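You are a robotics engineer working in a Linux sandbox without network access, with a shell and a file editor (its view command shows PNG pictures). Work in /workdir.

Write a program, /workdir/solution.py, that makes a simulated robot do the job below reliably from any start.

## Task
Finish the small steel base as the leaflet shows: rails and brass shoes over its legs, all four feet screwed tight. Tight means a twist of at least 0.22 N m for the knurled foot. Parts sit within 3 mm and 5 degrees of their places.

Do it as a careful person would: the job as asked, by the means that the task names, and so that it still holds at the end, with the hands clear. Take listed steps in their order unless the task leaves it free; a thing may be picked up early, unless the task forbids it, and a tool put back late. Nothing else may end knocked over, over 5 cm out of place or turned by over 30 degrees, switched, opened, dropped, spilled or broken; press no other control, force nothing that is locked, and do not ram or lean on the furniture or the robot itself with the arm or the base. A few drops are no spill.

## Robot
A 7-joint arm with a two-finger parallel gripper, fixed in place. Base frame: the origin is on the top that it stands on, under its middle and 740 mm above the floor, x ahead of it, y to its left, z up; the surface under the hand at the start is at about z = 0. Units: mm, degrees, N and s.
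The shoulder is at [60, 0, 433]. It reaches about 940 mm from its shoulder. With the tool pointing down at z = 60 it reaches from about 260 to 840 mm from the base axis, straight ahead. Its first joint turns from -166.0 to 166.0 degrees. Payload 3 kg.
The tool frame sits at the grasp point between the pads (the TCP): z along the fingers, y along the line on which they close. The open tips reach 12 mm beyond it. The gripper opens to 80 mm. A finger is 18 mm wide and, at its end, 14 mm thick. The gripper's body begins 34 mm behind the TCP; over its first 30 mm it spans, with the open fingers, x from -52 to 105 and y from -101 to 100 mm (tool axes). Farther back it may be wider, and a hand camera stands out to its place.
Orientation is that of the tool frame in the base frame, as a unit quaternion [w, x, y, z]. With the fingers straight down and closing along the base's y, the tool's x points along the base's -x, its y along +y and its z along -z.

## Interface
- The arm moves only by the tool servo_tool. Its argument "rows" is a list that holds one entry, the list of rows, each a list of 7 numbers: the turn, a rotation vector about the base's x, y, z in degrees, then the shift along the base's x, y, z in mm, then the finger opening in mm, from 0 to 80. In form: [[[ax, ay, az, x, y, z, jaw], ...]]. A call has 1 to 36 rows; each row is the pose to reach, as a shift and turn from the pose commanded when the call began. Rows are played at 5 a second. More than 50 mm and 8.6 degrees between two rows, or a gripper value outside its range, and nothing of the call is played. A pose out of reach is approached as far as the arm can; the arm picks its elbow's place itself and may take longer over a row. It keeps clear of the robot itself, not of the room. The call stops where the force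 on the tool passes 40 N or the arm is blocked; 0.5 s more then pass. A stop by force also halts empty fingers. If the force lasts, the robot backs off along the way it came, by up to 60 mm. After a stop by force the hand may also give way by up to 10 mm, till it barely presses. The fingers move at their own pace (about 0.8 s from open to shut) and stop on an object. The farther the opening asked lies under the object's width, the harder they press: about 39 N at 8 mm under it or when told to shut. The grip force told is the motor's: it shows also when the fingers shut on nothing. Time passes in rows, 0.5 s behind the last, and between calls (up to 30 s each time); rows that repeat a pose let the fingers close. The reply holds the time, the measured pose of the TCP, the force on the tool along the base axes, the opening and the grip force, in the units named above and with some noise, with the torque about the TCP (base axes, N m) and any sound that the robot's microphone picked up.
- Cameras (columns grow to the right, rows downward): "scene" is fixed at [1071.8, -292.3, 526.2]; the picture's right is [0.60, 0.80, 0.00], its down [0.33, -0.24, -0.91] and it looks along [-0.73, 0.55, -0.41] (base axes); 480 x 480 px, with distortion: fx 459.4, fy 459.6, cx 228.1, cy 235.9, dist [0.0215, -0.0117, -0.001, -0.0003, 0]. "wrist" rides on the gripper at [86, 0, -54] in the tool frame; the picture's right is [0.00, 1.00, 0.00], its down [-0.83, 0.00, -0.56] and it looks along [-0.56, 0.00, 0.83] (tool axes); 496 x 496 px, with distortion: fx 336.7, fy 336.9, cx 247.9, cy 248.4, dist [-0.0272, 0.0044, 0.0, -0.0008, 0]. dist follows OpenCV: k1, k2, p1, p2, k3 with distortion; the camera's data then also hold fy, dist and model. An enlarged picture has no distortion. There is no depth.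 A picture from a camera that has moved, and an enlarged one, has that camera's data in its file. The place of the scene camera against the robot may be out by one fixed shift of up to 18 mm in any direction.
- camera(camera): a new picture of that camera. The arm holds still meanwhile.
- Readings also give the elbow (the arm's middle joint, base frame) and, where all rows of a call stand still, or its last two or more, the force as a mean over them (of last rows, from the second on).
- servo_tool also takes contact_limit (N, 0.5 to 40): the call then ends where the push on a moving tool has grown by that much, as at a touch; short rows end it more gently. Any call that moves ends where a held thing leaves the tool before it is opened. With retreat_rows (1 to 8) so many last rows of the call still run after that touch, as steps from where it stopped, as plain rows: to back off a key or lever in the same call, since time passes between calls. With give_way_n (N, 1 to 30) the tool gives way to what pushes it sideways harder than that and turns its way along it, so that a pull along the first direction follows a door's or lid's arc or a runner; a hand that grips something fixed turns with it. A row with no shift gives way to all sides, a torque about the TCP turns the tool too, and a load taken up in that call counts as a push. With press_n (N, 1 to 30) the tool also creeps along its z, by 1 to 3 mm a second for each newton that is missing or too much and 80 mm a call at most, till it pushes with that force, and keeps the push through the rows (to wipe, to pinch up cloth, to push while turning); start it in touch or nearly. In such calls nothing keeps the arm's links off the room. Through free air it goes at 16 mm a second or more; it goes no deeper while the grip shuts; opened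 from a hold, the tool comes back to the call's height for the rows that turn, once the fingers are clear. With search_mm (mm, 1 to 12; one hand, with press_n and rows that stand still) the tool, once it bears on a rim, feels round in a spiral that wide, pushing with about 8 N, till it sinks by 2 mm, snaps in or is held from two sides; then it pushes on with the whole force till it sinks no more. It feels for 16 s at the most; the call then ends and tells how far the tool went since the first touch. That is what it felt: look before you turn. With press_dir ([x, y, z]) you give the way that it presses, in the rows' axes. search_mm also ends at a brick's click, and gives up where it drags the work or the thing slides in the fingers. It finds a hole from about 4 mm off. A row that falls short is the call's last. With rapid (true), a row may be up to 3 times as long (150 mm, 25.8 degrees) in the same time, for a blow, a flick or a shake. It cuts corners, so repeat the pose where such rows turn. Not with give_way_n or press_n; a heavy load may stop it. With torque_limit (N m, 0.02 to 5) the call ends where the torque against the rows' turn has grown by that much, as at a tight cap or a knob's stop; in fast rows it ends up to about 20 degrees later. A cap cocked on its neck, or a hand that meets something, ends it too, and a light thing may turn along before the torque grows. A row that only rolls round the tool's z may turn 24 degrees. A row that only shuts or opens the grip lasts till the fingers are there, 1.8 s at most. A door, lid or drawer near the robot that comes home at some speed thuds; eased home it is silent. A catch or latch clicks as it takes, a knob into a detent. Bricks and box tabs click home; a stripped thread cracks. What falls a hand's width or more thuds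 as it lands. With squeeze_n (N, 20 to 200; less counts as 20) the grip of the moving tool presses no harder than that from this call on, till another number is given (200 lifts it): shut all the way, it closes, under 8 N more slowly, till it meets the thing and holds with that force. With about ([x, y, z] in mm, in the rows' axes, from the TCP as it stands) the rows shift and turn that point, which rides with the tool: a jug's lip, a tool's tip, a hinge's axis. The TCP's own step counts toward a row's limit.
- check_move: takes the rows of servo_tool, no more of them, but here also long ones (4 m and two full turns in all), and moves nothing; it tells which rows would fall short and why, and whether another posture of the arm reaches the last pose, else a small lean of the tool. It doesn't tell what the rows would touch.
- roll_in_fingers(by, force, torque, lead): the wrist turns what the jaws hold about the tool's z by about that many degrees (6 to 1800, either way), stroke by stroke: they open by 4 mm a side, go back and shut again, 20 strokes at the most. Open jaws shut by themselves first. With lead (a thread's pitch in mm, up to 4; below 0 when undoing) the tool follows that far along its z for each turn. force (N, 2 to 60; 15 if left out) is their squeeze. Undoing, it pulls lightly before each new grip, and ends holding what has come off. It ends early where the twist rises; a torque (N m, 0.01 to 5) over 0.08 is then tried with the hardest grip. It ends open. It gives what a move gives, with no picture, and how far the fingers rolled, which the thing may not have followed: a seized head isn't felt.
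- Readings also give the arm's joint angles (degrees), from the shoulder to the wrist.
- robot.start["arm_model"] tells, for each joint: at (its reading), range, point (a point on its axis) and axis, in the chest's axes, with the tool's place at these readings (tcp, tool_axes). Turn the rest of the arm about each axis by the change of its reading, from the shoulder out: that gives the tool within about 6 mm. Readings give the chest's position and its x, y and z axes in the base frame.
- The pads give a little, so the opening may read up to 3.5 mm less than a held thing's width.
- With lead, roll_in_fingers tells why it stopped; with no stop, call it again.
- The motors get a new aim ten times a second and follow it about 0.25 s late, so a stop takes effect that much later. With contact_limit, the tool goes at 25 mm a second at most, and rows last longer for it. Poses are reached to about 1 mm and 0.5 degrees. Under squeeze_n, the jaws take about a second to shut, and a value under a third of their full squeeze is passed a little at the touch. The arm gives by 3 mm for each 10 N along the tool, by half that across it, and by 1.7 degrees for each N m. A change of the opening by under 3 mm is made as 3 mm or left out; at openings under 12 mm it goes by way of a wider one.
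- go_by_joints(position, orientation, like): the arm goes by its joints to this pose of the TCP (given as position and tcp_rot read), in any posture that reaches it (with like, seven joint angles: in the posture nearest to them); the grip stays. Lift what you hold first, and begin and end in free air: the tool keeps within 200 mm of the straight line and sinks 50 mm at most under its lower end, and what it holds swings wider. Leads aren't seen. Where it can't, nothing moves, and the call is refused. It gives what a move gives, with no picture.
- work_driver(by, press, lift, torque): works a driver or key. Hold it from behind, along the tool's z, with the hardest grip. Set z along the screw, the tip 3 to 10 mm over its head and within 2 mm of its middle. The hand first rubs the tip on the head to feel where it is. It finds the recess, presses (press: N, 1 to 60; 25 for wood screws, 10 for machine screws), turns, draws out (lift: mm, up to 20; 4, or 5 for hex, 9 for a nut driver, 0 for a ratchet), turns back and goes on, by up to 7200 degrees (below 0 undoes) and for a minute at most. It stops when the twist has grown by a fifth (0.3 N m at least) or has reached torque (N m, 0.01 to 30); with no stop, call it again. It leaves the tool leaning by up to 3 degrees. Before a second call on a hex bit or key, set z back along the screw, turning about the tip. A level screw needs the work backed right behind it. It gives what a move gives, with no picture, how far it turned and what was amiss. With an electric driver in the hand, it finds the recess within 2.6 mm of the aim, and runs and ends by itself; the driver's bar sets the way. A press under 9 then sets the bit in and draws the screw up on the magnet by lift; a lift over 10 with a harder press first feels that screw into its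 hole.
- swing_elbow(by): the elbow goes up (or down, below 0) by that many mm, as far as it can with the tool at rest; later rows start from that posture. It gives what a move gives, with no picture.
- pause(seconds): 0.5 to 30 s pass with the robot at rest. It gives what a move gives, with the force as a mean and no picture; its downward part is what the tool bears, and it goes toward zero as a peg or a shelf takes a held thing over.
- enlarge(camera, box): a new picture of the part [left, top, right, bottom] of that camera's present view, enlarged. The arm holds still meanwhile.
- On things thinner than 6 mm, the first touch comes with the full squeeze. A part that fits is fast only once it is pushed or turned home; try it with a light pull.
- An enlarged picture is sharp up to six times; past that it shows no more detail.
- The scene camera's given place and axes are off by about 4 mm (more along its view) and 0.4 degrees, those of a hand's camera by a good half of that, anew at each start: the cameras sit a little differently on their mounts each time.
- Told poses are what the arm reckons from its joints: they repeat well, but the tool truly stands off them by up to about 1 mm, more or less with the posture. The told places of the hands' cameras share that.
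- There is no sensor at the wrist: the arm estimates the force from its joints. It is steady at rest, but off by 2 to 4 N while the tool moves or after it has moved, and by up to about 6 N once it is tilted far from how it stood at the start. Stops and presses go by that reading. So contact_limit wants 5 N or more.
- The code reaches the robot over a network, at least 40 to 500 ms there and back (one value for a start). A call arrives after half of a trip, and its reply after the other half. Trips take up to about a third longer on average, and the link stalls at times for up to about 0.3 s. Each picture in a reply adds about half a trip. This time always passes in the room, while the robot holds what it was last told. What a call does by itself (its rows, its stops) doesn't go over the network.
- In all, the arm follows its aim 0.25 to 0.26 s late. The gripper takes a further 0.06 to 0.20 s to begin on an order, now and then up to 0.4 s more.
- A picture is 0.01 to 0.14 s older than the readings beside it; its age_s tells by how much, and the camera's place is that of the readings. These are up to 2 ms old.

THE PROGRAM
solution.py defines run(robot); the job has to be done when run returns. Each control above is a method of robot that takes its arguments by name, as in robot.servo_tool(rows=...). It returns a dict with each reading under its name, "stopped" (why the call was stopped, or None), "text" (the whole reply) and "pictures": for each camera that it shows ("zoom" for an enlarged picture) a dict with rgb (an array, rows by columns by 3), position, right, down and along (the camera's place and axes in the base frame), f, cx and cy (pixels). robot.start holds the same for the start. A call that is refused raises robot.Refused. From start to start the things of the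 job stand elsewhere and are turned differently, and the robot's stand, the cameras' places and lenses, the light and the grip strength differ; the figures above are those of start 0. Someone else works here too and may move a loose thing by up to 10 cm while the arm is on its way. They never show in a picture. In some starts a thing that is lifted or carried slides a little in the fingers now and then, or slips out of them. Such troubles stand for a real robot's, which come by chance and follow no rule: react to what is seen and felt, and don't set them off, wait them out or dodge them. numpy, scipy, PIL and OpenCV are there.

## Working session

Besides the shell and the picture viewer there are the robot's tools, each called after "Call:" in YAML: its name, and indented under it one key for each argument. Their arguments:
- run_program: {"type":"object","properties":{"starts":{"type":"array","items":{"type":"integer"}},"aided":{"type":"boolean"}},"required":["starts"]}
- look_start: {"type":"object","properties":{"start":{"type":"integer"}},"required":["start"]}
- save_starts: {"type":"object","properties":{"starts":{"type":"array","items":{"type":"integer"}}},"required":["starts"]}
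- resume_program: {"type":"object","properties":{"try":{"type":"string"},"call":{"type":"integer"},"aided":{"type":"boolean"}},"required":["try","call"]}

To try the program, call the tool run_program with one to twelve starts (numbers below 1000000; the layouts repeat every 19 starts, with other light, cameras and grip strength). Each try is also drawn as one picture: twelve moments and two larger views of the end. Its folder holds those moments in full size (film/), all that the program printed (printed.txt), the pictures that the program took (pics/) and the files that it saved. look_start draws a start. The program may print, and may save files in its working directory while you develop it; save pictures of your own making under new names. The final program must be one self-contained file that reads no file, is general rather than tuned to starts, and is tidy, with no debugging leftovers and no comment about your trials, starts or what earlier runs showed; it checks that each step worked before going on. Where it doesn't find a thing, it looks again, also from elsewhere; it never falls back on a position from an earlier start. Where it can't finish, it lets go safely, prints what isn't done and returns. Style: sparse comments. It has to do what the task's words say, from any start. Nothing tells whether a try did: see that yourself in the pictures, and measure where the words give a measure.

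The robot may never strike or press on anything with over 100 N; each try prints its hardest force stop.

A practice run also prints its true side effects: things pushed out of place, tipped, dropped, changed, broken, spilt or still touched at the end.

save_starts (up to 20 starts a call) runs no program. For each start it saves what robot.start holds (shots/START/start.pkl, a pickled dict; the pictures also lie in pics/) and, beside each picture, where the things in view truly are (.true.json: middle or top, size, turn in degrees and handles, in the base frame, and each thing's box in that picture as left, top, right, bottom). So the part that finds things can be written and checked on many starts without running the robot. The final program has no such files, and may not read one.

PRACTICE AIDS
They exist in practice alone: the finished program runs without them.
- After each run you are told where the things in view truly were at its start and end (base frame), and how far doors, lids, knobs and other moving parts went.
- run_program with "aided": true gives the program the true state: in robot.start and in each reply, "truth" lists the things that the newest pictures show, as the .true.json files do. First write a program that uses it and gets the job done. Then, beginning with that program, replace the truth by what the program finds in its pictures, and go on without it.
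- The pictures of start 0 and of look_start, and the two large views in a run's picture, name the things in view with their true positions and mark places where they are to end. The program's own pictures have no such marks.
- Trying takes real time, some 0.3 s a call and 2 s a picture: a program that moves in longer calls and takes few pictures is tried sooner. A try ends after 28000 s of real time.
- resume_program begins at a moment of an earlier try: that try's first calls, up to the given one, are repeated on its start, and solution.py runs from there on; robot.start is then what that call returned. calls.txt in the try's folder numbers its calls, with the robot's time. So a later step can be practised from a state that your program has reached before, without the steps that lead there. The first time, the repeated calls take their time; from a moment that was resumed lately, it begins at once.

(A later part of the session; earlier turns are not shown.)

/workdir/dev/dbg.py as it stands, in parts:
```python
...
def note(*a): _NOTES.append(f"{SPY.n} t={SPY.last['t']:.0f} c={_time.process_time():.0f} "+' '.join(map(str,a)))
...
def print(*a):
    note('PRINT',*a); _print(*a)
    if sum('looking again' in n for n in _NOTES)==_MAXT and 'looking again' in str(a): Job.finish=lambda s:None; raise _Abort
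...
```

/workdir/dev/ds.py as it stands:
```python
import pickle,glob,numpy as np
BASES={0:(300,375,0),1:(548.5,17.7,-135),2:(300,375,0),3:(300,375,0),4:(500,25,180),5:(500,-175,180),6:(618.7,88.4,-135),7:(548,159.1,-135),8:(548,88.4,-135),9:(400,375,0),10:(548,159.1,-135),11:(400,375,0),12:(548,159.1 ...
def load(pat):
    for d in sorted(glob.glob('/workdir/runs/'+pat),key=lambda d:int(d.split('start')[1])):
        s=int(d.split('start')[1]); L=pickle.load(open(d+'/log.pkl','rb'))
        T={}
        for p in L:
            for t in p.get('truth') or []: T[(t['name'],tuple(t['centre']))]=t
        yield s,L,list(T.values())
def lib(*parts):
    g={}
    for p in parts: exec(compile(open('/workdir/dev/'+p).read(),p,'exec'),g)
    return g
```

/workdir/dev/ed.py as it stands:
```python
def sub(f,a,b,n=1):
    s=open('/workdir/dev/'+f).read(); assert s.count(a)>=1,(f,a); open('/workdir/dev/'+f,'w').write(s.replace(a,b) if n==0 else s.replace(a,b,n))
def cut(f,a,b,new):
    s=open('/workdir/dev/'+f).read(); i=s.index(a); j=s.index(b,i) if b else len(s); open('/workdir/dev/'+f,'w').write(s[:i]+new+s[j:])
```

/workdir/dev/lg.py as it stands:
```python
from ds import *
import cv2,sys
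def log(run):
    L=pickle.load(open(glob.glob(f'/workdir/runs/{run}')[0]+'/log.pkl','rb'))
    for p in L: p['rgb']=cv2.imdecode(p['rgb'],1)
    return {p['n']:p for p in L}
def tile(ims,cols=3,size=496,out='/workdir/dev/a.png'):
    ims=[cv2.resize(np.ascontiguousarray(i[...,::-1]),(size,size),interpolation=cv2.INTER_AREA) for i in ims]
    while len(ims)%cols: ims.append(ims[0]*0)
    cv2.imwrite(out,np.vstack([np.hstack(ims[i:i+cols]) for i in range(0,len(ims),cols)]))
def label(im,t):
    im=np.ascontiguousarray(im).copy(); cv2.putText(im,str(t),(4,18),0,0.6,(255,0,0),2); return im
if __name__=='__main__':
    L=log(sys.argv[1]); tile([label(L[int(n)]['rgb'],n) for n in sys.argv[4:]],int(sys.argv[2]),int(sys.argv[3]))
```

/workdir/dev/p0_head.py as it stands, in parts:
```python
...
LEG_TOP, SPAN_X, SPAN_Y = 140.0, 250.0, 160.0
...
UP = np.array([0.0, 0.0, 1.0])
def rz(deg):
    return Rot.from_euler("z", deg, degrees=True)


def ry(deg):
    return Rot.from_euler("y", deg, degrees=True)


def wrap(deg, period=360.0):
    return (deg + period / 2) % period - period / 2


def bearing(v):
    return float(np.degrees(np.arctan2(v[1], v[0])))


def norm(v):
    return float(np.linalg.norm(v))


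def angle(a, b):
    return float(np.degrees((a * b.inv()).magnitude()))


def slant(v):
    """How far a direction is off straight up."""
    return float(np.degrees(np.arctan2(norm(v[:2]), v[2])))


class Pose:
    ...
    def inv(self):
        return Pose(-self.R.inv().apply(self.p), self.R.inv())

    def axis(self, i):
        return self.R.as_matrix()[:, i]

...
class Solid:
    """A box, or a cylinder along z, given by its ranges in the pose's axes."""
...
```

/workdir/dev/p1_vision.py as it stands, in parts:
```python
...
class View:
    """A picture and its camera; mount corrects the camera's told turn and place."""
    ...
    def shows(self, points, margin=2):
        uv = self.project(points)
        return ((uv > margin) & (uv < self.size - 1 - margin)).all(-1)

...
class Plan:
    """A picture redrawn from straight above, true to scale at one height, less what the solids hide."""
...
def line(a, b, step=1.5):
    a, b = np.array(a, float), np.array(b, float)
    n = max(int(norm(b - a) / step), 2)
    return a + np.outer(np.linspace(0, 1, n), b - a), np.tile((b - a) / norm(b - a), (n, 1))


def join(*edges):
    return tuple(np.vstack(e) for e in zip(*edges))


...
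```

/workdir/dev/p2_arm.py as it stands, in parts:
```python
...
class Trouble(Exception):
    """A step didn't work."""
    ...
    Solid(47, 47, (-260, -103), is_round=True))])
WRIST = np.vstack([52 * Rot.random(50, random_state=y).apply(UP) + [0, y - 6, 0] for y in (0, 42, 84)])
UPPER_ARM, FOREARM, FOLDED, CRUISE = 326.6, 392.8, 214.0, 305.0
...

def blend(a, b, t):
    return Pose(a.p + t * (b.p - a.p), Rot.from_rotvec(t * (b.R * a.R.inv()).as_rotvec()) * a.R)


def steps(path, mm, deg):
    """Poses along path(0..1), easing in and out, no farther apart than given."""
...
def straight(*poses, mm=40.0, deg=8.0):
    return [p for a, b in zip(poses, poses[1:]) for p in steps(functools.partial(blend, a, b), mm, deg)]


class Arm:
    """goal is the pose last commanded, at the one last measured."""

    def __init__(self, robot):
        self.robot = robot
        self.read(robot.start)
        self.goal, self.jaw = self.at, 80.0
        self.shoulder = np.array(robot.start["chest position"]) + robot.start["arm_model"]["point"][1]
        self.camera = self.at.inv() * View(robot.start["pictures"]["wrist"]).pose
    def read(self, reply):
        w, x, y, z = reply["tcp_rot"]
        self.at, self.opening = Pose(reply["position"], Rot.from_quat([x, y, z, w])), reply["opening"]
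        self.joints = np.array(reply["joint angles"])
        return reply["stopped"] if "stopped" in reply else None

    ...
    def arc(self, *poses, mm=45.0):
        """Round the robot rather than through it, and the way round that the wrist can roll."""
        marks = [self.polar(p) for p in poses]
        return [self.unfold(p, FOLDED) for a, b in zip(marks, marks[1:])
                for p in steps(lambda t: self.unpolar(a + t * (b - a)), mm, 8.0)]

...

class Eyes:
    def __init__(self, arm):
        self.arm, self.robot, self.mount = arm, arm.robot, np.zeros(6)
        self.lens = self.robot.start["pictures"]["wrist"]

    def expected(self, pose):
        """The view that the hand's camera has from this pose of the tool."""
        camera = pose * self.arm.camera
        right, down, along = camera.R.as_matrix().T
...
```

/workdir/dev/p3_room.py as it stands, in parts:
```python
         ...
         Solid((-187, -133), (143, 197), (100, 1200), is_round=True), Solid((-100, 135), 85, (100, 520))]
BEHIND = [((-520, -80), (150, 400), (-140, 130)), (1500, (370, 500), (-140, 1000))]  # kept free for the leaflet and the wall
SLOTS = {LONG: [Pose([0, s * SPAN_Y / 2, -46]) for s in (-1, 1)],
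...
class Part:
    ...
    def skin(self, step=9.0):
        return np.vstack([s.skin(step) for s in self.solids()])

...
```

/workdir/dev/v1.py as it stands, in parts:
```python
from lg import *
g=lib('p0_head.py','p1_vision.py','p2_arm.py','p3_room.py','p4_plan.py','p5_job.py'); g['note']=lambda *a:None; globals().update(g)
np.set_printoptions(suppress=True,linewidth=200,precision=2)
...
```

View /workdir/dev/a.png

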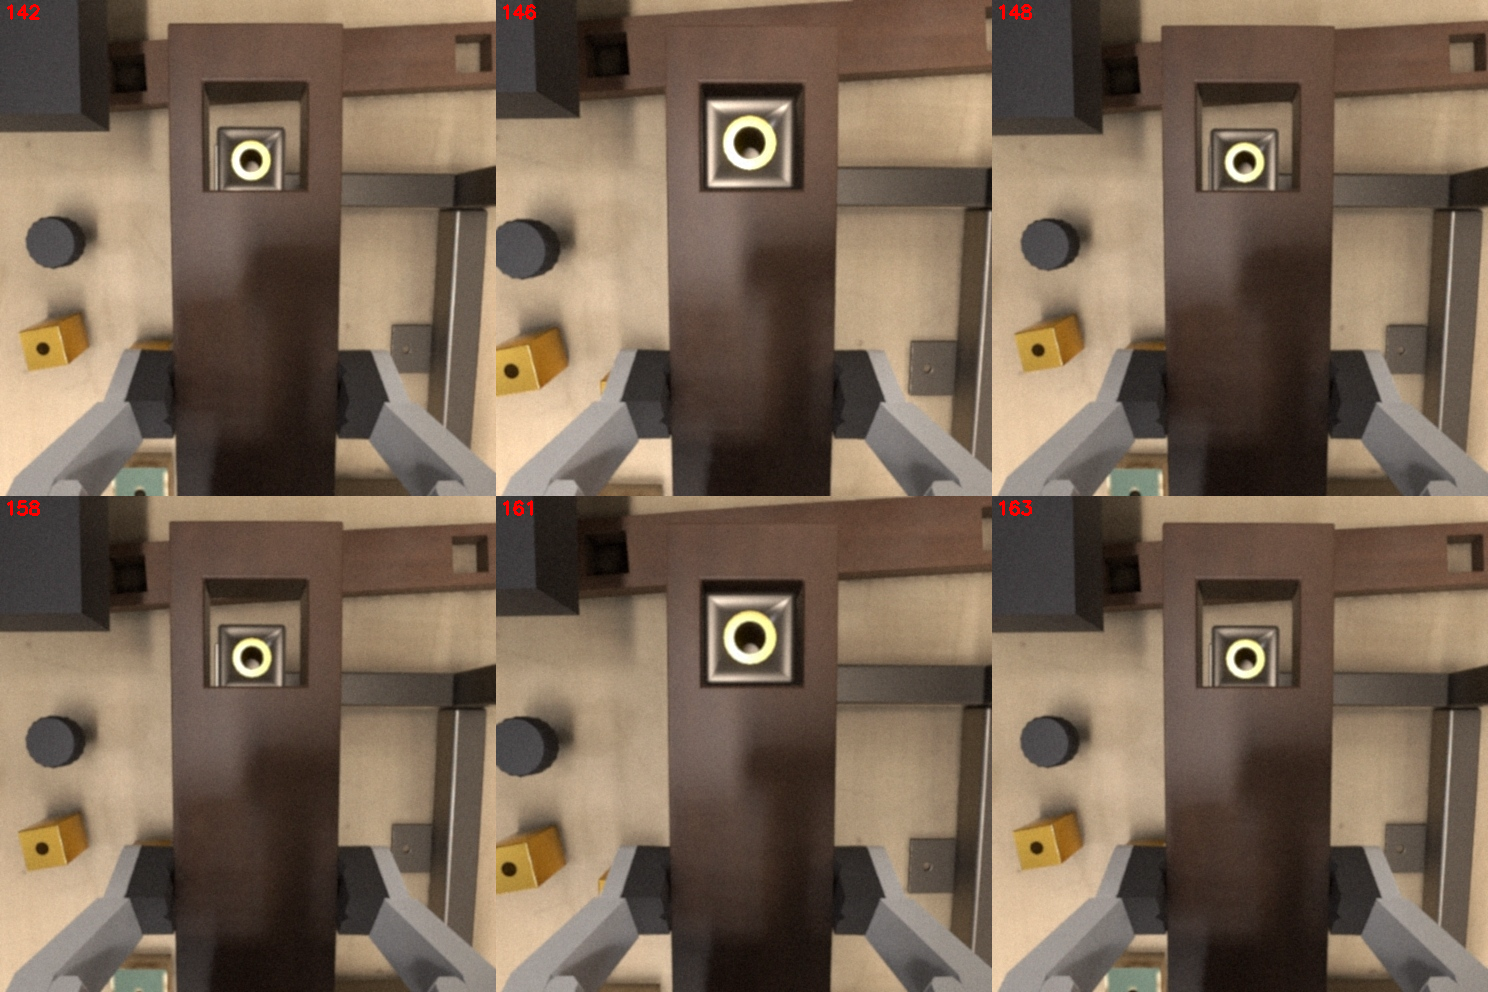

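```bash
cd /workdir/dev; python3 -c "
import pickle,numpy as np
for n in (0,1,7):
    s=pickle.load(open(f'/workdir/shots/{n}/start.pkl','rb')); print(s['chest position'], s['chest axes'], s['joint angles'], s['position'])
    if n==0:
        for k,v in s['arm_model'].items(): print(k,np.round(v,3).tolist() if not isinstance(v,(str,dict)) else v)
"; grep -h "check_move" ../runs/017_start*/spy.txt | grep -v "every row" | cut -c1-420 | head -20; grep -h "out of reach" ../runs/017_start*/spy.txt | sed 's/.*out of reach/OOR/' | cut -c1-260 | head -20
```

```text
[0.0, 0.1, 432.9] [[1.0, -0.0004, 0.0], [0.0004, 1.0, 0.0], [0.0, 0.0, 1.0]] [23.8, -11.4, 3.2, 141.2, 0.8, 50.2, 26.4] [464.3, 206.2, 369.1]
at [23.79, -11.37, 3.22, 141.22, 0.79, 50.23, 26.41]
range [[-164.0, 164.0], [-99.0, 99.0], [-164.0, 164.0], [6.0, 174.0], [-164.0, 164.0], [-33.0, 179.0], [-209.0, 119.0]]
point [[60.0, 0.0, 0.0], [60.0, 0.0, 0.0], [3.0, -25.1, 309.8], [75.0, 11.7, 326.1], [385.8, 167.4, 143.2], [385.8, 167.4, 143.2], [464.5, 206.5, 36.1]]
axis [[0.0, 0.0, 1.0], [-0.403, 0.915, 0.0], [-0.18, -0.08, 0.98], [-0.453, 0.891, -0.011], [0.687, 0.342, -0.641], [-0.445, 0.895, -0.0], [-0.001, -0.001, -1.0]]
114 check_move {} rows=20 | would fall short: row 14, 15, 16, 17, 18, 19, 20 (row 14: joint 6 at its end (1 is at the shoulder); short by 22.0 mm and 6.0 degrees; another posture of the arm reaches the last pose)
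116 check_move {} rows=17 | would fall short: row 7 (row 7: the arm would meet the robot's body; short by 19.0 mm and 0.0 degrees; another posture of the arm reaches the last pose)
246 check_move {} rows=20 | would fall short: row 7, 8, 9, 10, 11, 12, 13, 14, 15, 16, 17, 18, 19, 20 (row 7: joint 6 at its end (1 is at the shoulder); short by 12.0 mm and 0.0 degrees; another posture of the arm reaches the last pose)
303 check_move {} rows=20 | would fall short: row 10, 11, 16, 17, 18, 19 (row 10: joint 1, 2 at its end (1 is at the shoulder); short by 10.0 mm and 0.0 degrees; another posture of the arm reaches the last pose)
351 check_move {} rows=20 | would fall short: row 14, 15, 16, 17, 18, 19, 20 (row 14: joint 6 at its end (1 is at the shoulder); short by 17.0 mm and 5.0 degrees; another posture of the arm reaches the last pose)
412 check_move {} rows=20 | would fall short: row 10, 11, 12, 13, 14, 15, 16, 17, 18, 19, 20 (row 10: the arm would meet the robot's body; short by 25.0 mm and 0.0 degrees; no clear posture reaches the last pose from here; it does with the tool turned by [0.0, 6.0, 14.0] degrees about the base axes)
77 check_move {} rows=18 | would fall short: row 14, 15, 16, 17, 18 (row 14: joint 6 at its end (1 is at the shoulder); short by 28.0 mm and 8.0 degrees; another posture of the arm reaches the last pose)
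OOR, approached as far as the arm can: row 6 (row 6: joint 2, 7 at its end (1 is at the shoulder); short by 3.0 mm and 1.0 degrees)
OOR, approached as far as the arm can: row 4 (row 4: the arm would meet the robot's body; short by 14.0 mm and 0.0 degrees)
OOR, approached as far as the arm can: row 6 (row 6: joint 6 at its end (1 is at the shoulder); short by 8.0 mm and 3.0 degrees)
OOR, approached as far as the arm can: row 3 (row 3: the arm would meet the robot's body; short by 5.0 mm and 1.0 degrees)
OOR, approached as far as the arm can: row 1 (row 1: the arm would meet the robot's body; short by 27.0 mm and 7.0 degrees)
OOR, approached as far as the arm can: row 6 (row 6: joint 2, 7 at its end (1 is at the shoulder); short by 4.0 mm and 2.0 degrees) ; stops so far: 2, the hardest at 62 N
OOR, approached as far as the arm can: row 12 (row 12: joint 6, 7 at its end (1 is at the shoulder); short by 20.0 mm and 4.0 degrees)
OOR, approached as far as the arm can: row 1 (row 1: joint 6, 7 at its end (1 is at the shoulder); short by 3.0 mm and 2.0 degrees)
OOR, approached as far as the arm can: row 1 (row 1: joint 6, 7 at its end (1 is at the shoulder); short by 3.0 mm and 2.0 degrees)
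OOR, approached as far as the arm can: row 1 (row 1: joint 6, 7 at its end (1 is at the shoulder); short by 3.0 mm and 2.0 degrees)
OOR, approached as far as the arm can: row 1 (row 1: joint 6, 7 at its end (1 is at the shoulder); short by 3.0 mm and 2.0 degrees)Traceback (most recent call last):
  File "<string>", line 6, in <module>
    for k,v in s['arm_model'].items(): print(k,np.round(v,3).tolist() if not isinstance(v,(str,dict)) else v)
                                               ~~~~~~~~^^^^^
    return _wrapfunc(a, 'round', decimals=decimals, out=out)
    return _wrapit(obj, method, *args, **kwds)
    result = getattr(arr, method)(*args, **kwds)
numpy._core._exceptions._UFuncOutputCastingError: Cannot cast ufunc 'multiply' output from dtype('float64') to dtype('bool') with casting rule 'same_kind'
```

```bash
cd /workdir/dev; cat > ik.py <<'EOF'
from ds import *
import re,sys
g=lib('p0_head.py','p1_vision.py','p2_arm.py'); globals().update(g)
np.set_printoptions(suppress=True,linewidth=200,precision=0)
S=pickle.load(open('/workdir/shots/0/start.pkl','rb')); M=S['arm_model']
P=np.array(M['point'])+S['chest position']; A=np.array(M['axis']); A/=np.linalg.norm(A,axis=1)[:,None]; at=np.array(M['at'])
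w,x,y,z=S['tcp_rot']; T0=Pose(S['position'],Rot.from_quat([x,y,z,w]))
def fk(q):
    R,p=np.eye(3),np.zeros(3); ax=[];pt=[]
    for a,c,d in zip(A,P,np.radians(q-at)):
        ax.append(R@a); pt.append(R@c+p)
        r=cv2.Rodrigues(a*d)[0]; p=p+R@(c-r@c); R=R@r
    tp=R@T0.p+p; ax=np.array(ax)
    return tp,R@T0.R.as_matrix(),np.vstack([np.cross(ax,tp-np.array(pt)).T/1000,ax.T])
def follow(q,poses,W=np.ones(7),null=None,lam=1e-4):
    for T in poses:
        Rm=T.R.as_matrix()
        for _ in range(2):
            p,R,J=fk(q); e=np.r_[(T.p-p)/1000,cv2.Rodrigues(Rm@R.T)[0].ravel()]
            Ji=(W[:,None]*J.T)@np.linalg.inv(J@(W[:,None]*J.T)+lam*np.eye(6)); q=q+np.degrees(Ji@e)
    return q
def calls():
    for f in sorted(glob.glob('/workdir/runs/017_start*/spy.txt')):
        prev=None
        for l in open(f):
            m=re.search(r'position: (\[.*?\]).*tcp_rot: (\[.*?\]).*joint angles: (\[.*?\])',l)
            if not m: continue
            p,qq,j=map(eval,m.groups()); cur=(Pose(p,Rot.from_quat(qq[1:]+qq[:1])),np.array(j))
            if prev and ' servo_tool' in l and 'out of reach' not in l and 'stopped' not in l: yield f[14:26]+l[:4],prev,cur
            prev=cur
if __name__=='__main__':
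    class R: start=S
    arm=Arm(R); C=[c for c in calls() if np.abs(c[1][1]-c[2][1]).max()>25][::12]; print(len(C))
    E=[]
    for n,(a,qa),(b,qb) in C:
        q=follow(qa,arm.arc(a,b,mm=10)); E.append(np.abs(q-qb).max())
        if len(E)%10==0: print(n,qa,qb,q-qb)
    print(np.percentile(E,[25,50,75,90,97]))
EOF
python3 ik.py; python3 - <<'EOF'
import json,glob
for s in (0,4,7,16):
  for f in glob.glob(f'/workdir/shots/{s}/pics/*.true.json'):
    d=json.load(open(f)); d=d if isinstance(d,list) else d.get('things',d)
    for t in d:
        if not any(k in t['name'] for k in('rail','shoe','foot')): print(s,t)
EOF
```

```text
76
017_start21/25 s [ 33.  17.   0. 133.  -0.  30.  -5.] [ 37.   9.   1. 156.  -2.   1.   1.] [-0.  0.  1.  0.  1. -0. -1.]
017_start23/19 s [  7.  28. -13. 123.  12.  30. -99.] [ 14.   0. -15. 138.   0.  42. -86.] [ 1. -0. -1.  0. -0. -0. -0.]
017_start29/114  [ 37.  -6. -13. 144.  -5.  51. -17.] [ 50.  46. -16.  72.   2.  61.  72.] [-1. -0.  1.  0. -1. -0.  0.]
017_start30/124  [ 79.  26.   3. 142. -27.  31. -12.] [ 75.  -6.  10. 144. -12.  59. -27.] [ 2. -0. -2. -0. -0.  0.  0.]
017_start32/179  [-18.  22.   0. 107.  -0.  50. -18.] [-28.  -6.  -7. 147.  -1.  40. -34.] [-1.  0.  1.  0.  0. -0. -0.]
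017_start33/272  [  9.  15.  22. 124.  -4.  31. -13.] [  9.  -9.  25. 147.  21.  74.  18.] [-1. -0.  1. -0.  0. -0. -0.]
017_start35/351  [-45.  14.  10. 121.  -3.  46.  96.] [-52. -12.   2. 153.   1.  39.  -5.] [-2. -0.  2. -0.  1.  0. -1.]
[ 0.  1.  1.  2. 20.]
0 {'name': 'small steel base', 'centre': [300.0, 375.0, 70.0], 'size': [288.0, 198.0, 140.0], 'yaw': 0.0, 'tilt': 0, 'foot_top_z': [0.0, 140.0], 'box': [313, -4, 499, 113]}
0 {'name': 'small steel base', 'centre': [300.0, 375.0, 70.0], 'size': [288.0, 198.0, 140.0], 'yaw': 0.0, 'tilt': 0, 'foot_top_z': [0.0, 140.0], 'box': [184, 187, 323, 297]}
4 {'name': 'small steel base', 'centre': [500.0, 25.0, 70.0], 'size': [288.0, 198.0, 140.0], 'yaw': 180.0, 'tilt': 0, 'foot_top_z': [0.0, 140.0], 'box': [31, -4, 275, 309]}
4 {'name': 'small steel base', 'centre': [500.0, 25.0, 70.0], 'size': [288.0, 198.0, 140.0], 'yaw': 180.0, 'tilt': 0, 'foot_top_z': [0.0, 140.0], 'box': [217, 184, 357, 300]}
7 {'name': 'small steel base', 'centre': [548.0, 159.0, 70.0], 'size': [288.0, 198.0, 140.0], 'yaw': -135.0, 'tilt': 0, 'foot_top_z': [0.0, 140.0], 'box': [-5, 180, 234, 470]}
7 {'name': 'small steel base', 'centre': [548.0, 159.0, 70.0], 'size': [288.0, 198.0, 140.0], 'yaw': -135.0, 'tilt': 0, 'foot_top_z': [0.0, 140.0], 'box': [159, 141, 290, 260]}
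16 {'name': 'small steel base', 'centre': [301.0, -406.0, 70.0], 'size': [288.0, 198.0, 140.0], 'yaw': 135.0, 'tilt': 0, 'foot_top_z': [0.0, 140.0], 'box': [45, -3, 411, 304]}
16 {'name': 'small steel base', 'centre': [301.0, -406.0, 70.0], 'size': [288.0, 198.0, 140.0], 'yaw': 135.0, 'tilt': 0, 'foot_top_z': [0.0, 140.0], 'box': [242, 161, 446, 309]}
```

```bash
cd /workdir/dev
python3 - <<'EOF'
import glob,re,numpy as np
for f in sorted(glob.glob('/workdir/runs/01[567]_start*/notes.txt')):
    out=[];k=0;L=open(f).read().split('\n')
    for i,l in enumerate(L):
        if 'PICK' in l: k+=1; kind=l.split()[4][:2]; first=True
        m=re.search(r' grip ([\d.]+) ([\d.]+) \d+ \[(.*?)\] ([\d.]+)',l)
        if m and 'entered' not in L[i+1]:
            d=np.array(m[3].split(),float)
            if np.abs(d).max()>2.4 or float(m[4])>3: out.append(f"{k}{kind}{'F' if first else ''}@{l.split()[0]}:{d.round(0).astype(int).tolist()}/{m[4]}")
            first=False
        if 'STOPPED' in l and 'left the tool' in l: out.append(f"{k}{kind}@{l.split()[0]}:OUT")
    print(f[14:25],k,' '.join(out).replace(', ',','))
EOF
```

```text
015_start4/ 18 
016_start10 10 2loF@103:[0,1,-3]/1.1
016_start2/ 17 8lo@177:[-1,1,1]/3.3 11sh@263:[-2,0,1]/6.3 16fo@401:[0,0,5]/1.9 16fo@405:[0,0,0]/3.6
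016_start4/ 13 2lo@122:[-1,0,3]/1.4 2lo@139:[-1,0,3]/2.0 12brF@386:[2,1,-3]/0.5
017_start20 16 2loF@96:[3,-1,-9]/4.0 2lo@110:[-2,0,5]/2.4
017_start21 10 4lo@168:OUT 9loF@473:[-6,0,-1]/0.2 10lo@590:[1,0,3]/1.7 10lo@607:[-2,2,6]/4.8
017_start23 3 2lo@94:OUT 3lo@136:[-1,0,5]/1.7 3lo@148:[-1,0,4]/3.4
017_start26 1 
017_start28 5 5loF@196:[0,0,6]/5.4
017_start29 12 1lo@93:[0,-1,3]/0.9
017_start30 13 1lo@97:[-4,0,7]/7.8 2lo@116:OUT
017_start31 4 1lo@86:[1,0,-5]/1.9
017_start32 13 1lo@92:[-4,-1,3]/3.5 13fo@583:[-2,-1,1]/4.4
017_start33 15 
017_start34 1 
017_start35 16 3loF@120:[0,-1,-3]/1.1 4loF@148:[1,0,-5]/1.9 6sh@273:OUT 16foF@789:[0,0,-1]/3.9 16fo@796:[2,0,1]/3.4 16fo@801:[0,0,-2]/6.0 16fo@810:[1,0,3]/4.8
```

```bash
cd /workdir/dev; cat x2.py | head -70; echo ------; for r in 018_start20 019_start33; do ls ../runs/$r; cut -c1-200 ../runs/$r/notes.txt | head -40; done; cat why.py
```

```text
def run(robot):
    np.set_printoptions(suppress=True,linewidth=250,precision=2)
    arm=Arm.__new__(Arm); arm.robot=robot; arm.read(robot.start); arm.goal=Pose(arm.at.p,tool(arm.at.yaw+180)); arm.jaw=52
    out=open('out.txt','w'); P0=Pose([*arm.goal.p[:2],159.5],arm.goal.R); rep={}
    def play(poses,jaw=None,**o):
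        arm.jaw=arm.jaw if jaw is None else jaw
        r=robot.servo_tool(rows=arm.rows(poses),**o); arm.read(r); arm.goal=poses[-1]; rep.update(r)
        if r.get('heard') or r['stopped']: print('HEARD',r.get('heard'),r['stopped'],file=out)
    def yaw():
        T=robot.camera(camera='wrist').get('truth') or []
        return [(t['yaw'],t['centre'][2]) for t in T if 'foot' in t['name'] and t['centre'][2]>100][0]
    def at(a): return Pose(P0.p-UP*1.25*a/360,rz(-a)*P0.R)
    def roll(a,b,pre=0,**o): play([at(a)]*pre+[at(x) for x in np.linspace(a,b,int(abs(b-a)/22)+2)[1:]],**o)
    play([P0]*2); print(yaw(),file=out); total=0
    for s in range(24):
        n=2 if s<10 else 35 if s<12 else 5; M=[]; Y=[]
        for k in range(n):
            roll(140*k/n,140*(k+1)/n,pre=k==0,jaw=0); M.append(rep['moment'][2])
            if n>5 and k%5==4: Y.append(yaw()[0])
        f=rep['finger_force']; y=yaw(); p=arm.at.p
        roll(140,0,pre=1,jaw=46)
        print(s,y,f,p,np.array(M).reshape(-1,5).mean(1) if n>2 else M,Y,'back',rep['moment'][2],arm.joints[[0,2,6]],rep['t'],file=out,flush=True)
------
calls.txt
film
film.png
out.txt
pics
printed.txt
solution.py
calls.txt
film
film.png
out.txt
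pics
printed.txt
solution.py
from off import *
import collections
def why(s,xy,stage):
    job=world(s); room=job.room; pl=job.planner; arm=job.arm
    part=min(room.loose,key=lambda p:norm(p.middle[:2]-xy))
    for K in list(SLOTS)[:stage]:
        room.filled|={(K,i) for i in range(len(SLOTS[K]))}; room.loose=[p for p in room.loose if p.kind is not K]
    room.loose=[part]
    C=collections.Counter(); solids=room.solids(part); best=-99
    for c,pose,w,fits in pl.holds(part):
        way=pl.approach(pose)
        if min(map(arm.spare,way))<0: C['reach%d'%int(np.argmin(list(map(arm.spare,way))))]+=1; continue
        r=pl.clearance(way[::-1],w+9,solids,own=part.solids()); best=max(best,r)
        if r<4.5: C['hand']+=1; continue
        if pl.clearance(arm.arc(arm.above(way[0]),way[0]),w+9,solids)<4.5: C['arc']+=1; continue
        if not pl.lifts(part,pose,w,solids): C['lift']+=1; continue
        if not fits: C['reloc']+=1; continue
        if not pl.seat(part.kind,part.pose.inv()*pose,w+10): C['seat']+=1; continue
        C['ok']+=1
    print(s,part.kind.name,part.middle,round(part.lean),'stage',stage,dict(C),'best room',round(best,1))
if __name__=='__main__':
  for a in ((1,(255,-42),3),(3,(179,225),3),(5,(215,41),3),(7,(231,119),3),(8,(273,85),3),(13,(293,-61),3),(16,(302,-104),3),(17,(321,96),3),(0,(246,240),2),(0,(246,240),0),(16,(460,-343),2),(18,(407,21),1),(18,(407,21),0),(14,(165,119),2),(18,(175,90),3),(18,(177,188),2)): why(*a)cut: ../runs/018_start20/notes.txt: No such file or directory
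cut: ../runs/019_start33/notes.txt: No such file or directory
```

```bash
cd /workdir/dev; tail -n +8 ../runs/018_start20/out.txt | cut -c1-230 | head -12; echo; tail -n +9 ../runs/019_start33/out.txt | cut -c1-230 | head -10; python3 - <<'EOF'
from ds import *
import cv2
from lg import *
g=lib('p0_head.py','p1_vision.py'); globals().update(g)
# leaflet + wall: plan views from overlook pictures in the base frame
ims=[]
for run,s in (('017_start21',2),('017_start34',15),('017_start28',9)):
    L=log(run); b=BASES[s]; W=[p for p in L.values() if p['tag']=='wide' and p['position'][2]>600]
    best=max(W[:12],key=lambda p:View(p).shows(np.array([[b[0]+x,b[1]+y,0] for x in range(-500,0,50) for y in range(100,400,50)])).sum())
    pl=Plan(View(best),[b[0]-250,b[1]+150,0],300,1.2); im=np.ascontiguousarray(pl.rgb.astype(np.uint8)[::-1])
    for y in range(-100,450,50): cv2.line(im,(0,int(500-(y+150)/1.2)),(12,int(500-(y+150)/1.2)),(255,0,0)); cv2.putText(im,str(y),(14,int(504-(y+150)/1.2)),0,.4,(255,0,0))
    for x in range(-500,50,100): cv2.line(im,(int((x+550)/1.2),488),(int((x+550)/1.2),500),(255,0,0)); cv2.putText(im,str(x),(int((x+550)/1.2),484),0,.4,(255,0,0))
    print(np.array(best['position'])-[b[0],b[1],0]); ims.append(im)
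tile(ims,3,500)
EOF
```

```text
s1 100.0 [(-112.0, [580.0, 162.0, 147.0])] [0.12, -0.05, 0.06] [0.6, -1.7, 0.8] 34.4 21.0 [580.  162.7 157.8] [ 39.3 -20.1 -35.3] None None
s1 150.5 [(-162.0, [580.0, 162.0, 146.0])] [0.14, 0.0, 0.09] [-2.4, -3.6, 0.2] 34.4 20.6 [580.  162.4 157.7] [ 49.5 -29.7   7.8] None None
s1 -159.5 [(148.0, [580.0, 162.0, 146.0])] [0.01, -0.16, -0.06] [-2.7, -3.7, 0.0] 34.4 20.6 [579.7 161.9 157.7] [ 58.6 -38.6  51.6] None None
shut 0.3 [(148.0, [580.0, 162.0, 146.0])] [-0.01, 0.13, 0.01] [-1.1, -3.0, -0.5] 34.4 20.9 [580.1 162.4 158.2] [  20.3   -2.7 -121.2] None None
s2 60.2 [(88.0, [580.0, 162.0, 146.0])] [0.13, 0.22, -0.04] [-2.2, -4.1, 0.4] 34.4 21.5 [579.8 162.1 158.1] [ 32.9 -14.3 -70.3] None None
s2 70.1 [(78.0, [580.0, 162.0, 146.0])] [0.05, 0.33, 0.13] [-1.7, -3.5, 0.3] 34.4 20.8 [579.7 162.1 158.1] [ 34.6 -15.7 -61.8] None None
s2 80.2 [(68.0, [580.0, 162.0, 146.0])] [0.21, 0.25, 0.02] [-2.5, -3.4, 0.2] 34.4 21.2 [579.7 162.2 158.1] [ 36.4 -17.4 -52.9] None None
s2 90.2 [(58.0, [580.0, 162.0, 146.0])] [0.07, 0.11, 0.16] [-2.2, -3.6, -0.4] 34.4 20.4 [579.6 162.2 158.1] [ 38.  -19.  -44.3] None None
s2 100.1 [(48.0, [580.0, 162.0, 146.0])] [-0.08, 0.14, 0.04] [-2.2, -3.8, -1.2] 34.4 21.6 [579.6 162.3 158.1] [ 39.8 -20.7 -35.4] None None
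s2 110.4 [(38.0, [580.0, 162.0, 146.0])] [0.15, 0.1, 0.16] [-1.9, -5.1, -0.3] 34.4 20.8 [579.5 162.3 158.1] [ 41.6 -22.2 -26.6] None None
s2 120.1 [(28.0, [580.0, 162.0, 146.0])] [0.02, 0.1, 0.11] [-2.2, -5.5, -0.6] 34.4 21.2 [579.5 162.4 158. ] [ 43.3 -23.8 -18. ] None None
s2 130.1 [(18.0, [580.0, 162.0, 146.0])] [-0.03, 0.12, 0.17] [-1.6, -3.0, -0.9] 34.4 20.9 [579.5 162.4 158. ] [ 46.4 -26.7 -10. ] None None

7 (-143.0, 147.0) 35.8 [402.5 127.4 160.4] [0.13, 0.11] [] back 0.12 [  45.8  -20.7 -135.1] 861.0
8 (76.0, 147.0) 36.1 [402.5 127.5 160.5] [0.09, 0.0] [] back 0.1 [  45.5  -20.4 -134. ] 867.8
9 (-64.0, 146.0) 35.9 [402.5 127.4 160.2] [0.1, 0.08] [] back 0.23 [  43.5  -18.9 -132. ] 874.5
10 (156.0, 146.0) 35.6 [402.4 127.5 160.1] [0.1  0.17 0.16 0.3  0.25 0.26 0.4 ] [-85.0, -105.0, -125.0, -144.0, -164.0, 176.0, 156.0] back 0.07 [  42.4  -18.1 -131.8] 907.2
11 (99.0, 146.0) 34.7 [404.2 130.4 162.8] [0.51 0.68 0.84 0.68 0.77 0.76 0.86] [138.0, 128.0, 116.0, 110.0, 104.0, 99.0, 99.0] back 0.15 [  42.9  -18.4 -132.4] 940.3
12 (99.0, 146.0) 35.8 [404.1 129.  163.1] [0.77] [] back 0.06 [  40.9  -16.7 -131.2] 949.7
13 (99.0, 146.0) 35.7 [405.1 128.3 163. ] [0.83] [] back 0.05 [  41.   -17.  -131.1] 958.0
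14 (99.0, 146.0) 35.1 [404.5 128.2 163.4] [0.8] [] back 0.21 [  38.3  -14.7 -129.9] 966.4
15 (99.0, 146.0) 35.7 [404.5 128.  163.3] [0.77] [] back 0.09 [  39.4  -15.7 -129.7] 974.6
16 (99.0, 146.0) 35.6 [405.4 128.2 163.2] [0.81] [] back 0.12 [  37.8  -14.3 -129.3] 983.1
[-253.1  -35.5  779.4]
[-7.000e-01  3.800e+00  7.804e+02]
[-238.7  -50.1  779.9]
```

View /workdir/dev/a.png

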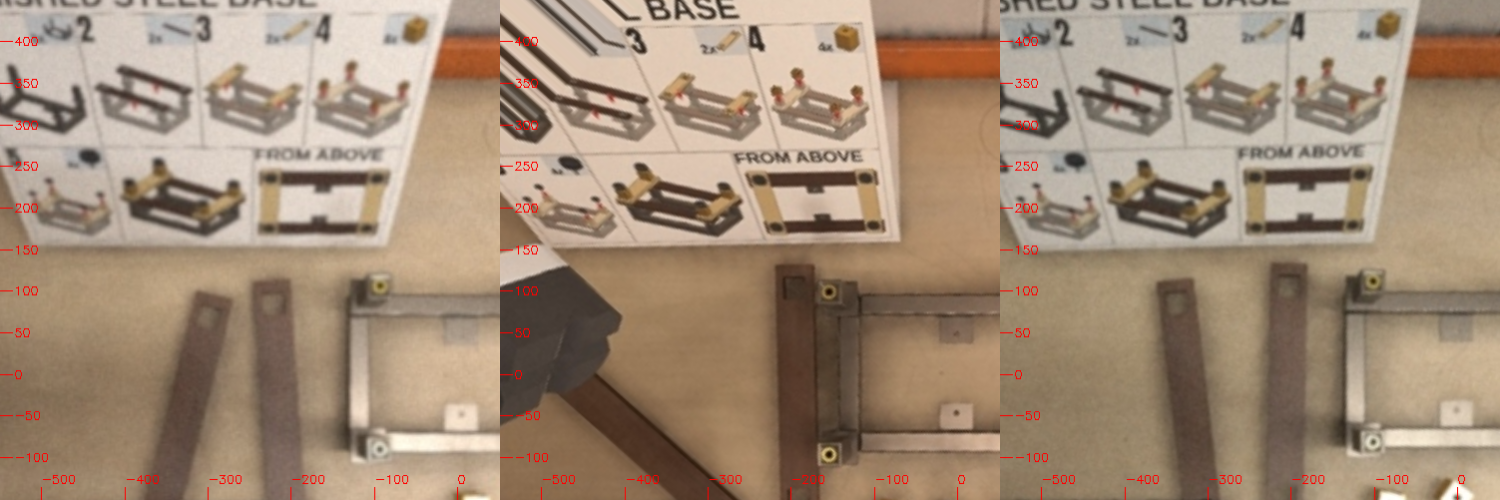

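```bash
cd /workdir/dev; mkdir -p bak17; cp p?_*.py bak17/; python3 - <<'EOF'
from ed import *
cut('p2_arm.py','WRIST = np.vstack','def blend','''WRIST = np.vstack([s.skin(18) for s in (  # x along the forearm, z along the sixth joint
    Solid(53, 53, (-50, 132), is_round=True), Solid((-200, 0), 36, (55, 122)), Solid((-330, -170), 52, 55))])
ELBOW = Solid(68, 68, (-100, 100), is_round=True).skin(25)
UPPER_ARM, FOREARM, FOLDED, CRUISE = 326.6, 392.8, 216.0, 305.0


''')
cut('p2_arm.py','class Arm:','class Eyes:','''class Reach:
    """The arm's geometry."""

    def __init__(self, start):
        model, chest = start["arm_model"], np.array(start["chest axes"])
        self.pivots, self.hinges = model["point"] @ chest + start["chest position"], model["axis"] @ chest
        self.hinges /= np.linalg.norm(self.hinges, axis=1, keepdims=True)
        self.home, self.limits, self.shoulder = np.array(model["at"]), np.array(model["range"]).T, self.pivots[1]
        self.tcp = told_pose(start).p, told_pose(start).R.as_matrix()

    def forward(self, joints):
        """The tool's place and axes, then a point on each joint's axis, and that axis."""
        R, p, pivots, hinges = np.eye(3), np.zeros(3), [], []
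        for pivot, hinge, turn in zip(self.pivots, self.hinges, np.radians(joints - self.home)):
            pivots.append(R @ pivot + p)
            hinges.append(R @ hinge)
            R = R @ cv2.Rodrigues(hinge * turn)[0]
            p = pivots[-1] - R @ pivot
        return R @ self.tcp[0] + p, R @ self.tcp[1], np.array(pivots), np.array(hinges)

    def place(self, joints):
        p, R, _, _ = self.forward(joints)
        return Pose(p, Rot.from_matrix(R))

    def links(self, joints):
        """Points all over the wrist, the forearm and the elbow."""
        _, _, pivots, hinges = self.forward(joints)
        return np.vstack([pivots[i] + points @ [hinges[i - 1], np.cross(hinges[i], hinges[i - 1]), hinges[i]]
                          for i, points in ((5, WRIST), (3, ELBOW))])

    def trace(self, joints, poses):
        """The joint angles with which the servo follows the poses. None where it can't."""
        low, high, found = np.minimum(self.limits[0] + 1, joints - 0.5), np.maximum(self.limits[1] - 1, joints + 0.5), []
        for pose in poses:
            axes = pose.R.as_matrix()
            for _ in range(30):
                p, R, pivots, hinges = self.forward(joints)
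                error = np.r_[(pose.p - p) / 1000, cv2.Rodrigues(axes @ R.T)[0].ravel()]
                if norm(error[:3]) < 0.001 and norm(error[3:]) < 0.01:
                    break
                jac = np.vstack([np.cross(hinges, p - pivots).T / 1000, hinges.T])
                step = np.degrees(jac.T @ np.linalg.solve(jac @ jac.T + 1e-5 * np.eye(6), error))
                joints = joints + step / max(np.abs(step).max() / 6, 1)
            else:
                return None
            if (joints < low).any() or (joints > high).any():
                return None
            found.append(joints)
        return found

    def posture(self, pose):
        """The joint angles for a pose high up, with the elbow up. None where there are none."""
        w, a, b = self.wrist(pose) - self.shoulder, UPPER_ARM, FOREARM
        d, z = norm(w), rz(-bearing(w)).apply(pose.axis(2))
        lift, fold = np.degrees(np.arccos(np.clip([(a * a + d * d - b * b) / (2 * a * d),
                                                   (a * a + b * b - d * d) / (2 * a * b)], -1, 1)))
        shoulder, elbow = slant(w) - lift - 14.6, 206.7 - fold
        wrist = 180 - shoulder - elbow - np.degrees(np.arctan2(z[0], -z[2]))
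        joints = np.clip([bearing(w), shoulder, 0, elbow, 0, wrist, -self.polar(pose)[3]], *self.limits)
        found = self.trace(joints, [pose])
        return found and found[0]

    def polar(self, pose):
        """Radius, bearing and height about the shoulder, then the hand's roll and lean against that bearing."""
        d = pose.p - self.shoulder
        local = rz(-bearing(d)) * pose.R * ry(180)
        q = local.as_quat()
        roll = wrap(np.degrees(2 * np.arctan2(q[2], q[3])) - 45) + 45
        return np.r_[norm(d[:2]), bearing(d), pose.p[2], roll, (local * rz(-roll)).as_rotvec()]

    def unpolar(self, v):
        return Pose(self.shoulder * [1, 1, 0] + rz(v[1]).apply([v[0], 0, v[2]]),
                    rz(v[1]) * Rot.from_rotvec(v[4:]) * rz(v[3]) * ry(180))

    def arc(self, *poses, mm=45.0):
        """Round the robot rather than through it, and the way round that the wrist can roll."""
        marks = [self.polar(p) for p in poses]
        return [self.unfold(p, FOLDED) for a, b in zip(marks, marks[1:])
                for p in steps(lambda t: self.unpolar(a + t * (b - a)), mm, 8.0)]

    def unfold(self, pose, distance=FOLDED + 12):
        """The pose, moved outward where the arm can't fold that far."""
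        while norm(self.wrist(pose) - self.shoulder) < distance:
            pose = pose + rz(bearing(pose.p - self.shoulder)).apply([3.0, 0, 0])
        return pose

    def above(self, pose, radius=330.0, height=CRUISE):
        """The place at cruising height from which the hand comes down to this pose."""
        v = self.polar(pose)
        v[0], v[2], v[3] = np.clip(v[0], radius, 750), max(v[2], height), np.clip(v[3], -103, 193)
        return self.unfold(self.unpolar(v))

    def wrist(self, pose):
        back = pose.p - 207 * pose.axis(2)
        inward = np.cross(pose.axis(2), np.cross(back - self.shoulder, UP))
        return back + 88 * inward / norm(inward)

    def spare(self, pose):
        """About how many mm the pose lies inside the arm's reach."""
        distance = norm(self.wrist(pose) - self.shoulder)
        return min(1.5 * (distance - FOLDED), UPPER_ARM + FOREARM - 2 - distance, 3 * (158 - abs(self.polar(pose)[3] - 45)))


class Arm(Reach):
    """goal is the pose last commanded, at the one last measured."""

    def __init__(self, robot):
        super().__init__(robot.start)
        self.robot = robot
        self.read(robot.start)
        self.goal, self.jaw = self.at, 80.0
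        self.camera = self.at.inv() * View(robot.start["pictures"]["wrist"]).pose

    def read(self, reply):
        self.at, self.opening, self.twist = told_pose(reply), reply["opening"], reply["moment"][2]
        self.joints = np.array(reply["joint angles"])
        return reply.get("stopped")

    def rows(self, poses):
        return [[[*map(float, (p.R * self.goal.R.inv()).as_rotvec(degrees=True)), *map(float, p.p - self.goal.p),
                  float(self.jaw)] for p in poses]]

    def play(self, poses, jaw=None, may_stop=False, **options):
        """Runs the poses. Gives why they were stopped, or None."""
        self.jaw = self.jaw if jaw is None else jaw
        for i in range(0, len(poses), 36):
            path = [self.goal, *poses[i:i + 36]]
            stopped = self.read(self.robot.servo_tool(rows=self.rows(path[1:]), **options))
            self.goal = path[-1]
            if stopped and "row's line" in stopped:
                passed = (blend(a, b, t) for a, b in zip(path, path[1:]) for t in np.linspace(0, 1, 9))
                self.goal = min(passed, key=lambda p: norm(p.p - self.at.p) + angle(p.R, self.at.R))
            if (stopped and "row's line" not in stopped) or norm(self.at.p - self.goal.p) > 7:
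                self.goal, stopped = self.at, stopped or "it fell short"
            if stopped and not may_stop:
                raise Trouble("the arm was stopped: " + stopped.split(";")[0])
            if stopped:
                return stopped
        return None

    def move(self, *poses, mm=40.0, deg=8.0, rest=0, **options):
        return self.play(straight(self.goal, *poses, mm=mm, deg=deg) + [poses[-1]] * rest, **options)

    def feel(self, *poses, limit=6.0):
        """Goes slowly till something is touched. Tells whether it was."""
        stopped = self.move(*poses, mm=4.0, deg=2.0, rest=1, may_stop=True, contact_limit=limit)
        if stopped and "the force on the tool" not in stopped:
            raise Trouble("the arm was stopped: " + stopped.split(";")[0])
        return bool(stopped)

    def grip(self, jaw, **options):
        self.play([self.goal] * 4, jaw=jaw, **options)

    def trim(self):
        """At rest in free air: takes in part of what lies between the commanded and the measured pose."""
        self.goal = Pose(blend(self.goal, self.at, 0.45).p, blend(self.goal, self.at, 0.3).R)

    def swing(self, pose, joints, splits=3):
        """Goes by the joints, in shorter stages where the robot refuses a long one."""
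        try:
            stopped = self.read(self.robot.go_by_joints(position=pose.p.tolist(), like=joints.tolist(),
                                                        orientation=np.roll(pose.R.as_quat(), 1).tolist()))
        except self.robot.Refused as refusal:
            note('swing refused', self.joints.round(), joints.round(), str(refusal)[:150])  # DBG
            if not splits:
                raise Trouble(f"the arm didn't go by its joints: {refusal}") from None
            halfway = (self.joints + joints) / 2
            self.swing(self.place(halfway), halfway, splits - 1)
            return self.swing(pose, joints, splits - 1)
        if np.abs(self.joints - joints).max() > 15: note('swing off', self.joints.round(), joints.round())  # DBG
        self.goal = self.at if stopped else pose
        if stopped:
            raise Trouble("the arm was stopped: " + stopped.split(";")[0])

    def can_follow(self, poses):
        poses = [poses[i] for i in sorted(set(np.linspace(0, len(poses) - 1, 36).astype(int)))]
        try:
            text = self.robot.check_move(rows=self.rows(poses))["text"]
            if "would fall short" in text: note('check', text[text.find('('):][:110])  # DBG
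            return "would fall short" not in text
        except self.robot.Refused:
            return False


''')
sub('p2_arm.py','def blend(a, b, t):','''def told_pose(reply):
    return Pose(reply["position"], Rot.from_quat(np.roll(reply["tcp_rot"], -1)))


def blend(a, b, t):''')
sub('p2_arm.py','return found and found[0]','return None if found is None else found[0]')
sub('p3_room.py','''BEHIND = [((-520, -80), (150, 400), (-140, 130)), (1500, (370, 500), (-140, 1000))]  # kept free for the leaflet and the wall''',
'''BEHIND = [((-540, -55), (0, 200), (0, 320), Pose([0, 148, -LEG_TOP], Rot.from_euler("x", -31, degrees=True))),  # the leaflet
          (1500, (0, 130), (0, 1200), Pose([0, 370, -LEG_TOP]))]  # the wall''')
EOF
grep -n "moment" ../runs/017_start20/spy.txt | grep go_by | head -2 | cut -c1-600; python3 -c "
import pickle; s=pickle.load(open('/workdir/shots/0/start.pkl','rb')); print(list(s), list(s['arm_model']))"; grep -h go_by_joints ../runs/017_start20/spy.txt | head -3 | cut -d'|' -f2; grep -h "go_by_joints" ../runs/014_start4/spy.txt | cut -d'|' -f2 | cut -c1-250 | head -5
```

```text
37:37 go_by_joints {'position': [508.3710117759151, 14.540859621196335, 687.7295091104529], 'like': [1.8619166679310917, -37.21474178751919, 0.0, 128.24141798476973, 0.0, 54.97332500147976, -179.9872280606183], 'orientation': [0.004706417478469108, -0.9561808464433682, -0.015393997933130224, -0.2923338217808492]} rows= | t: 87.8 ; position: [508.5, 14.3, 687.6] ; tcp_rot: [-0.003, 0.956, 0.016, 0.293] ; wrist_force: [-1.7, -1.8, -0.1] ; moment: [-0.06, -0.11, 0.4] ; opening: 80.0 ; finger_force: 0.1 ; joint angles: [4.1, -37.3, -1.6, 128.3, -1.9, 54.9, -178.7]
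195:195 go_by_joints {'position': [423.4531840965631, 262.5010953697603, 304.9999999999999], 'like': [35.83839154110294, -5.403681638838398, 0.0, 145.8320981212062, 0.0, 39.57158351763218, -53.22262973091591], 'orientation': [3.071883372671e-16, -0.7012889786535064, 0.7128771061123522, 2.9747144405131855e-16]} rows= | t: 474.6 ; position: [423.7, 262.6, 305.4] ; tcp_rot: [0.001, -0.7, 0.714, -0.001] ; wrist_force: [-0.9, -1.4, -0.4] ; moment: [0.13, -0.08, 0.05] ; opening: 43.6 ; finger_force: 0.0 ; joint angles: [28.8, -5.5, 7.1, 145.8, 1.0, 39.6, -53.8]
['stopped', 'text', 't', 'position', 'tcp_rot', 'wrist_force', 'moment', 'opening', 'finger_force', 'joint angles', 'elbow', 'chest position', 'chest axes', 'pictures', 'arm_model'] ['at', 'range', 'point', 'axis', 'slides', 'tcp', 'tool_axes']
 t: 87.8 ; position: [508.5, 14.3, 687.6] ; tcp_rot: [-0.003, 0.956, 0.016, 0.293] ; wrist_force: [-1.7, -1.8, -0.1] ; moment: [-0.06, -0.11, 0.4] ; opening: 80.0 ; finger_force: 0.1 ; joint angles: [4.1, -37.3, -1.6, 128.3, -1.9, 54.9, -178.7]
 t: 474.6 ; position: [423.7, 262.6, 305.4] ; tcp_rot: [0.001, -0.7, 0.714, -0.001] ; wrist_force: [-0.9, -1.4, -0.4] ; moment: [0.13, -0.08, 0.05] ; opening: 43.6 ; finger_force: 0.0 ; joint angles: [28.8, -5.5, 7.1, 145.8, 1.0, 39.6, -53.8]
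 t: 550.1 ; position: [453.5, 35.5, 304.7] ; tcp_rot: [-0.002, -0.384, 0.924, -0.001] ; wrist_force: [0.2, -0.9, -0.8] ; moment: [0.05, 0.18, 0.07] ; opening: 30.0 ; finger_force: 21.3 ; joint angles: [5.2, -14.2, 0.0, 155.4, -0.3, 38.9, -39.7]
 t: 1.3 ; position: [460.0, 0.7, 330.4] ; tcp_rot: [0.001, 0.0, 1.0, 0.001] ; wrist_force: [0.7, 2.1, -1.4] ; moment: [-0.26, 0.09, 0.09] ; opening: 80.1 ; finger_force: 0.0 ; joint angles: [0.5, -16.8, -0.4, 153.4, 0.0, 43.3, 0.1]
 t: 2.3 ; position: [459.7, 0.3, 329.6] ; tcp_rot: [0.0, 0.0, 1.0, 0.0] ; wrist_force: [1.1, -0.2, -0.1] ; moment: [-0.22, 0.03, 0.07] ; opening: 80.1 ; finger_force: 0.1 ; joint angles: [0.4, -16.7, -0.4, 153.3, -0.2, 43.3, 0.2]
 t: 13.2 ; position: [406.1, 200.2, 330.4] ; tcp_rot: [0.0, 0.966, 0.26, -0.001] ; wrist_force: [-0.5, 0.0, 0.9] ; moment: [0.04, -0.11, -0.14] ; opening: 80.1 ; finger_force: 0.0 ; joint angles: [30.6, -16.7, -0.6, 153.3, -0.3, 43.6, -179.8]
 t: 19.6 ; position: [460.3, 0.6, 330.6] ; tcp_rot: [0.0, -0.001, 1.0, 0.002] ; wrist_force: [-1.5, 2.2, -1.2] ; moment: [-0.25, -0.11, -0.06] ; opening: 80.1 ; finger_force: 0.2 ; joint angles: [-0.1, -16.8, 0.1, 153.3, 0.3, 43.4, -0.3]
 t: 21.5 ; position: [460.3, 0.1, 330.4] ; tcp_rot: [-0.104, -0.001, 0.995, 0.002] ; wrist_force: [-0.1, 0.1, -0.5] ; moment: [-0.08, -0.02, -0.08] ; opening: 80.1 ; finger_force: 0.1 ; joint angles: [-0.1, -10.5, 0.1, 144.5, 0.3, 58.0, -0.4]
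```

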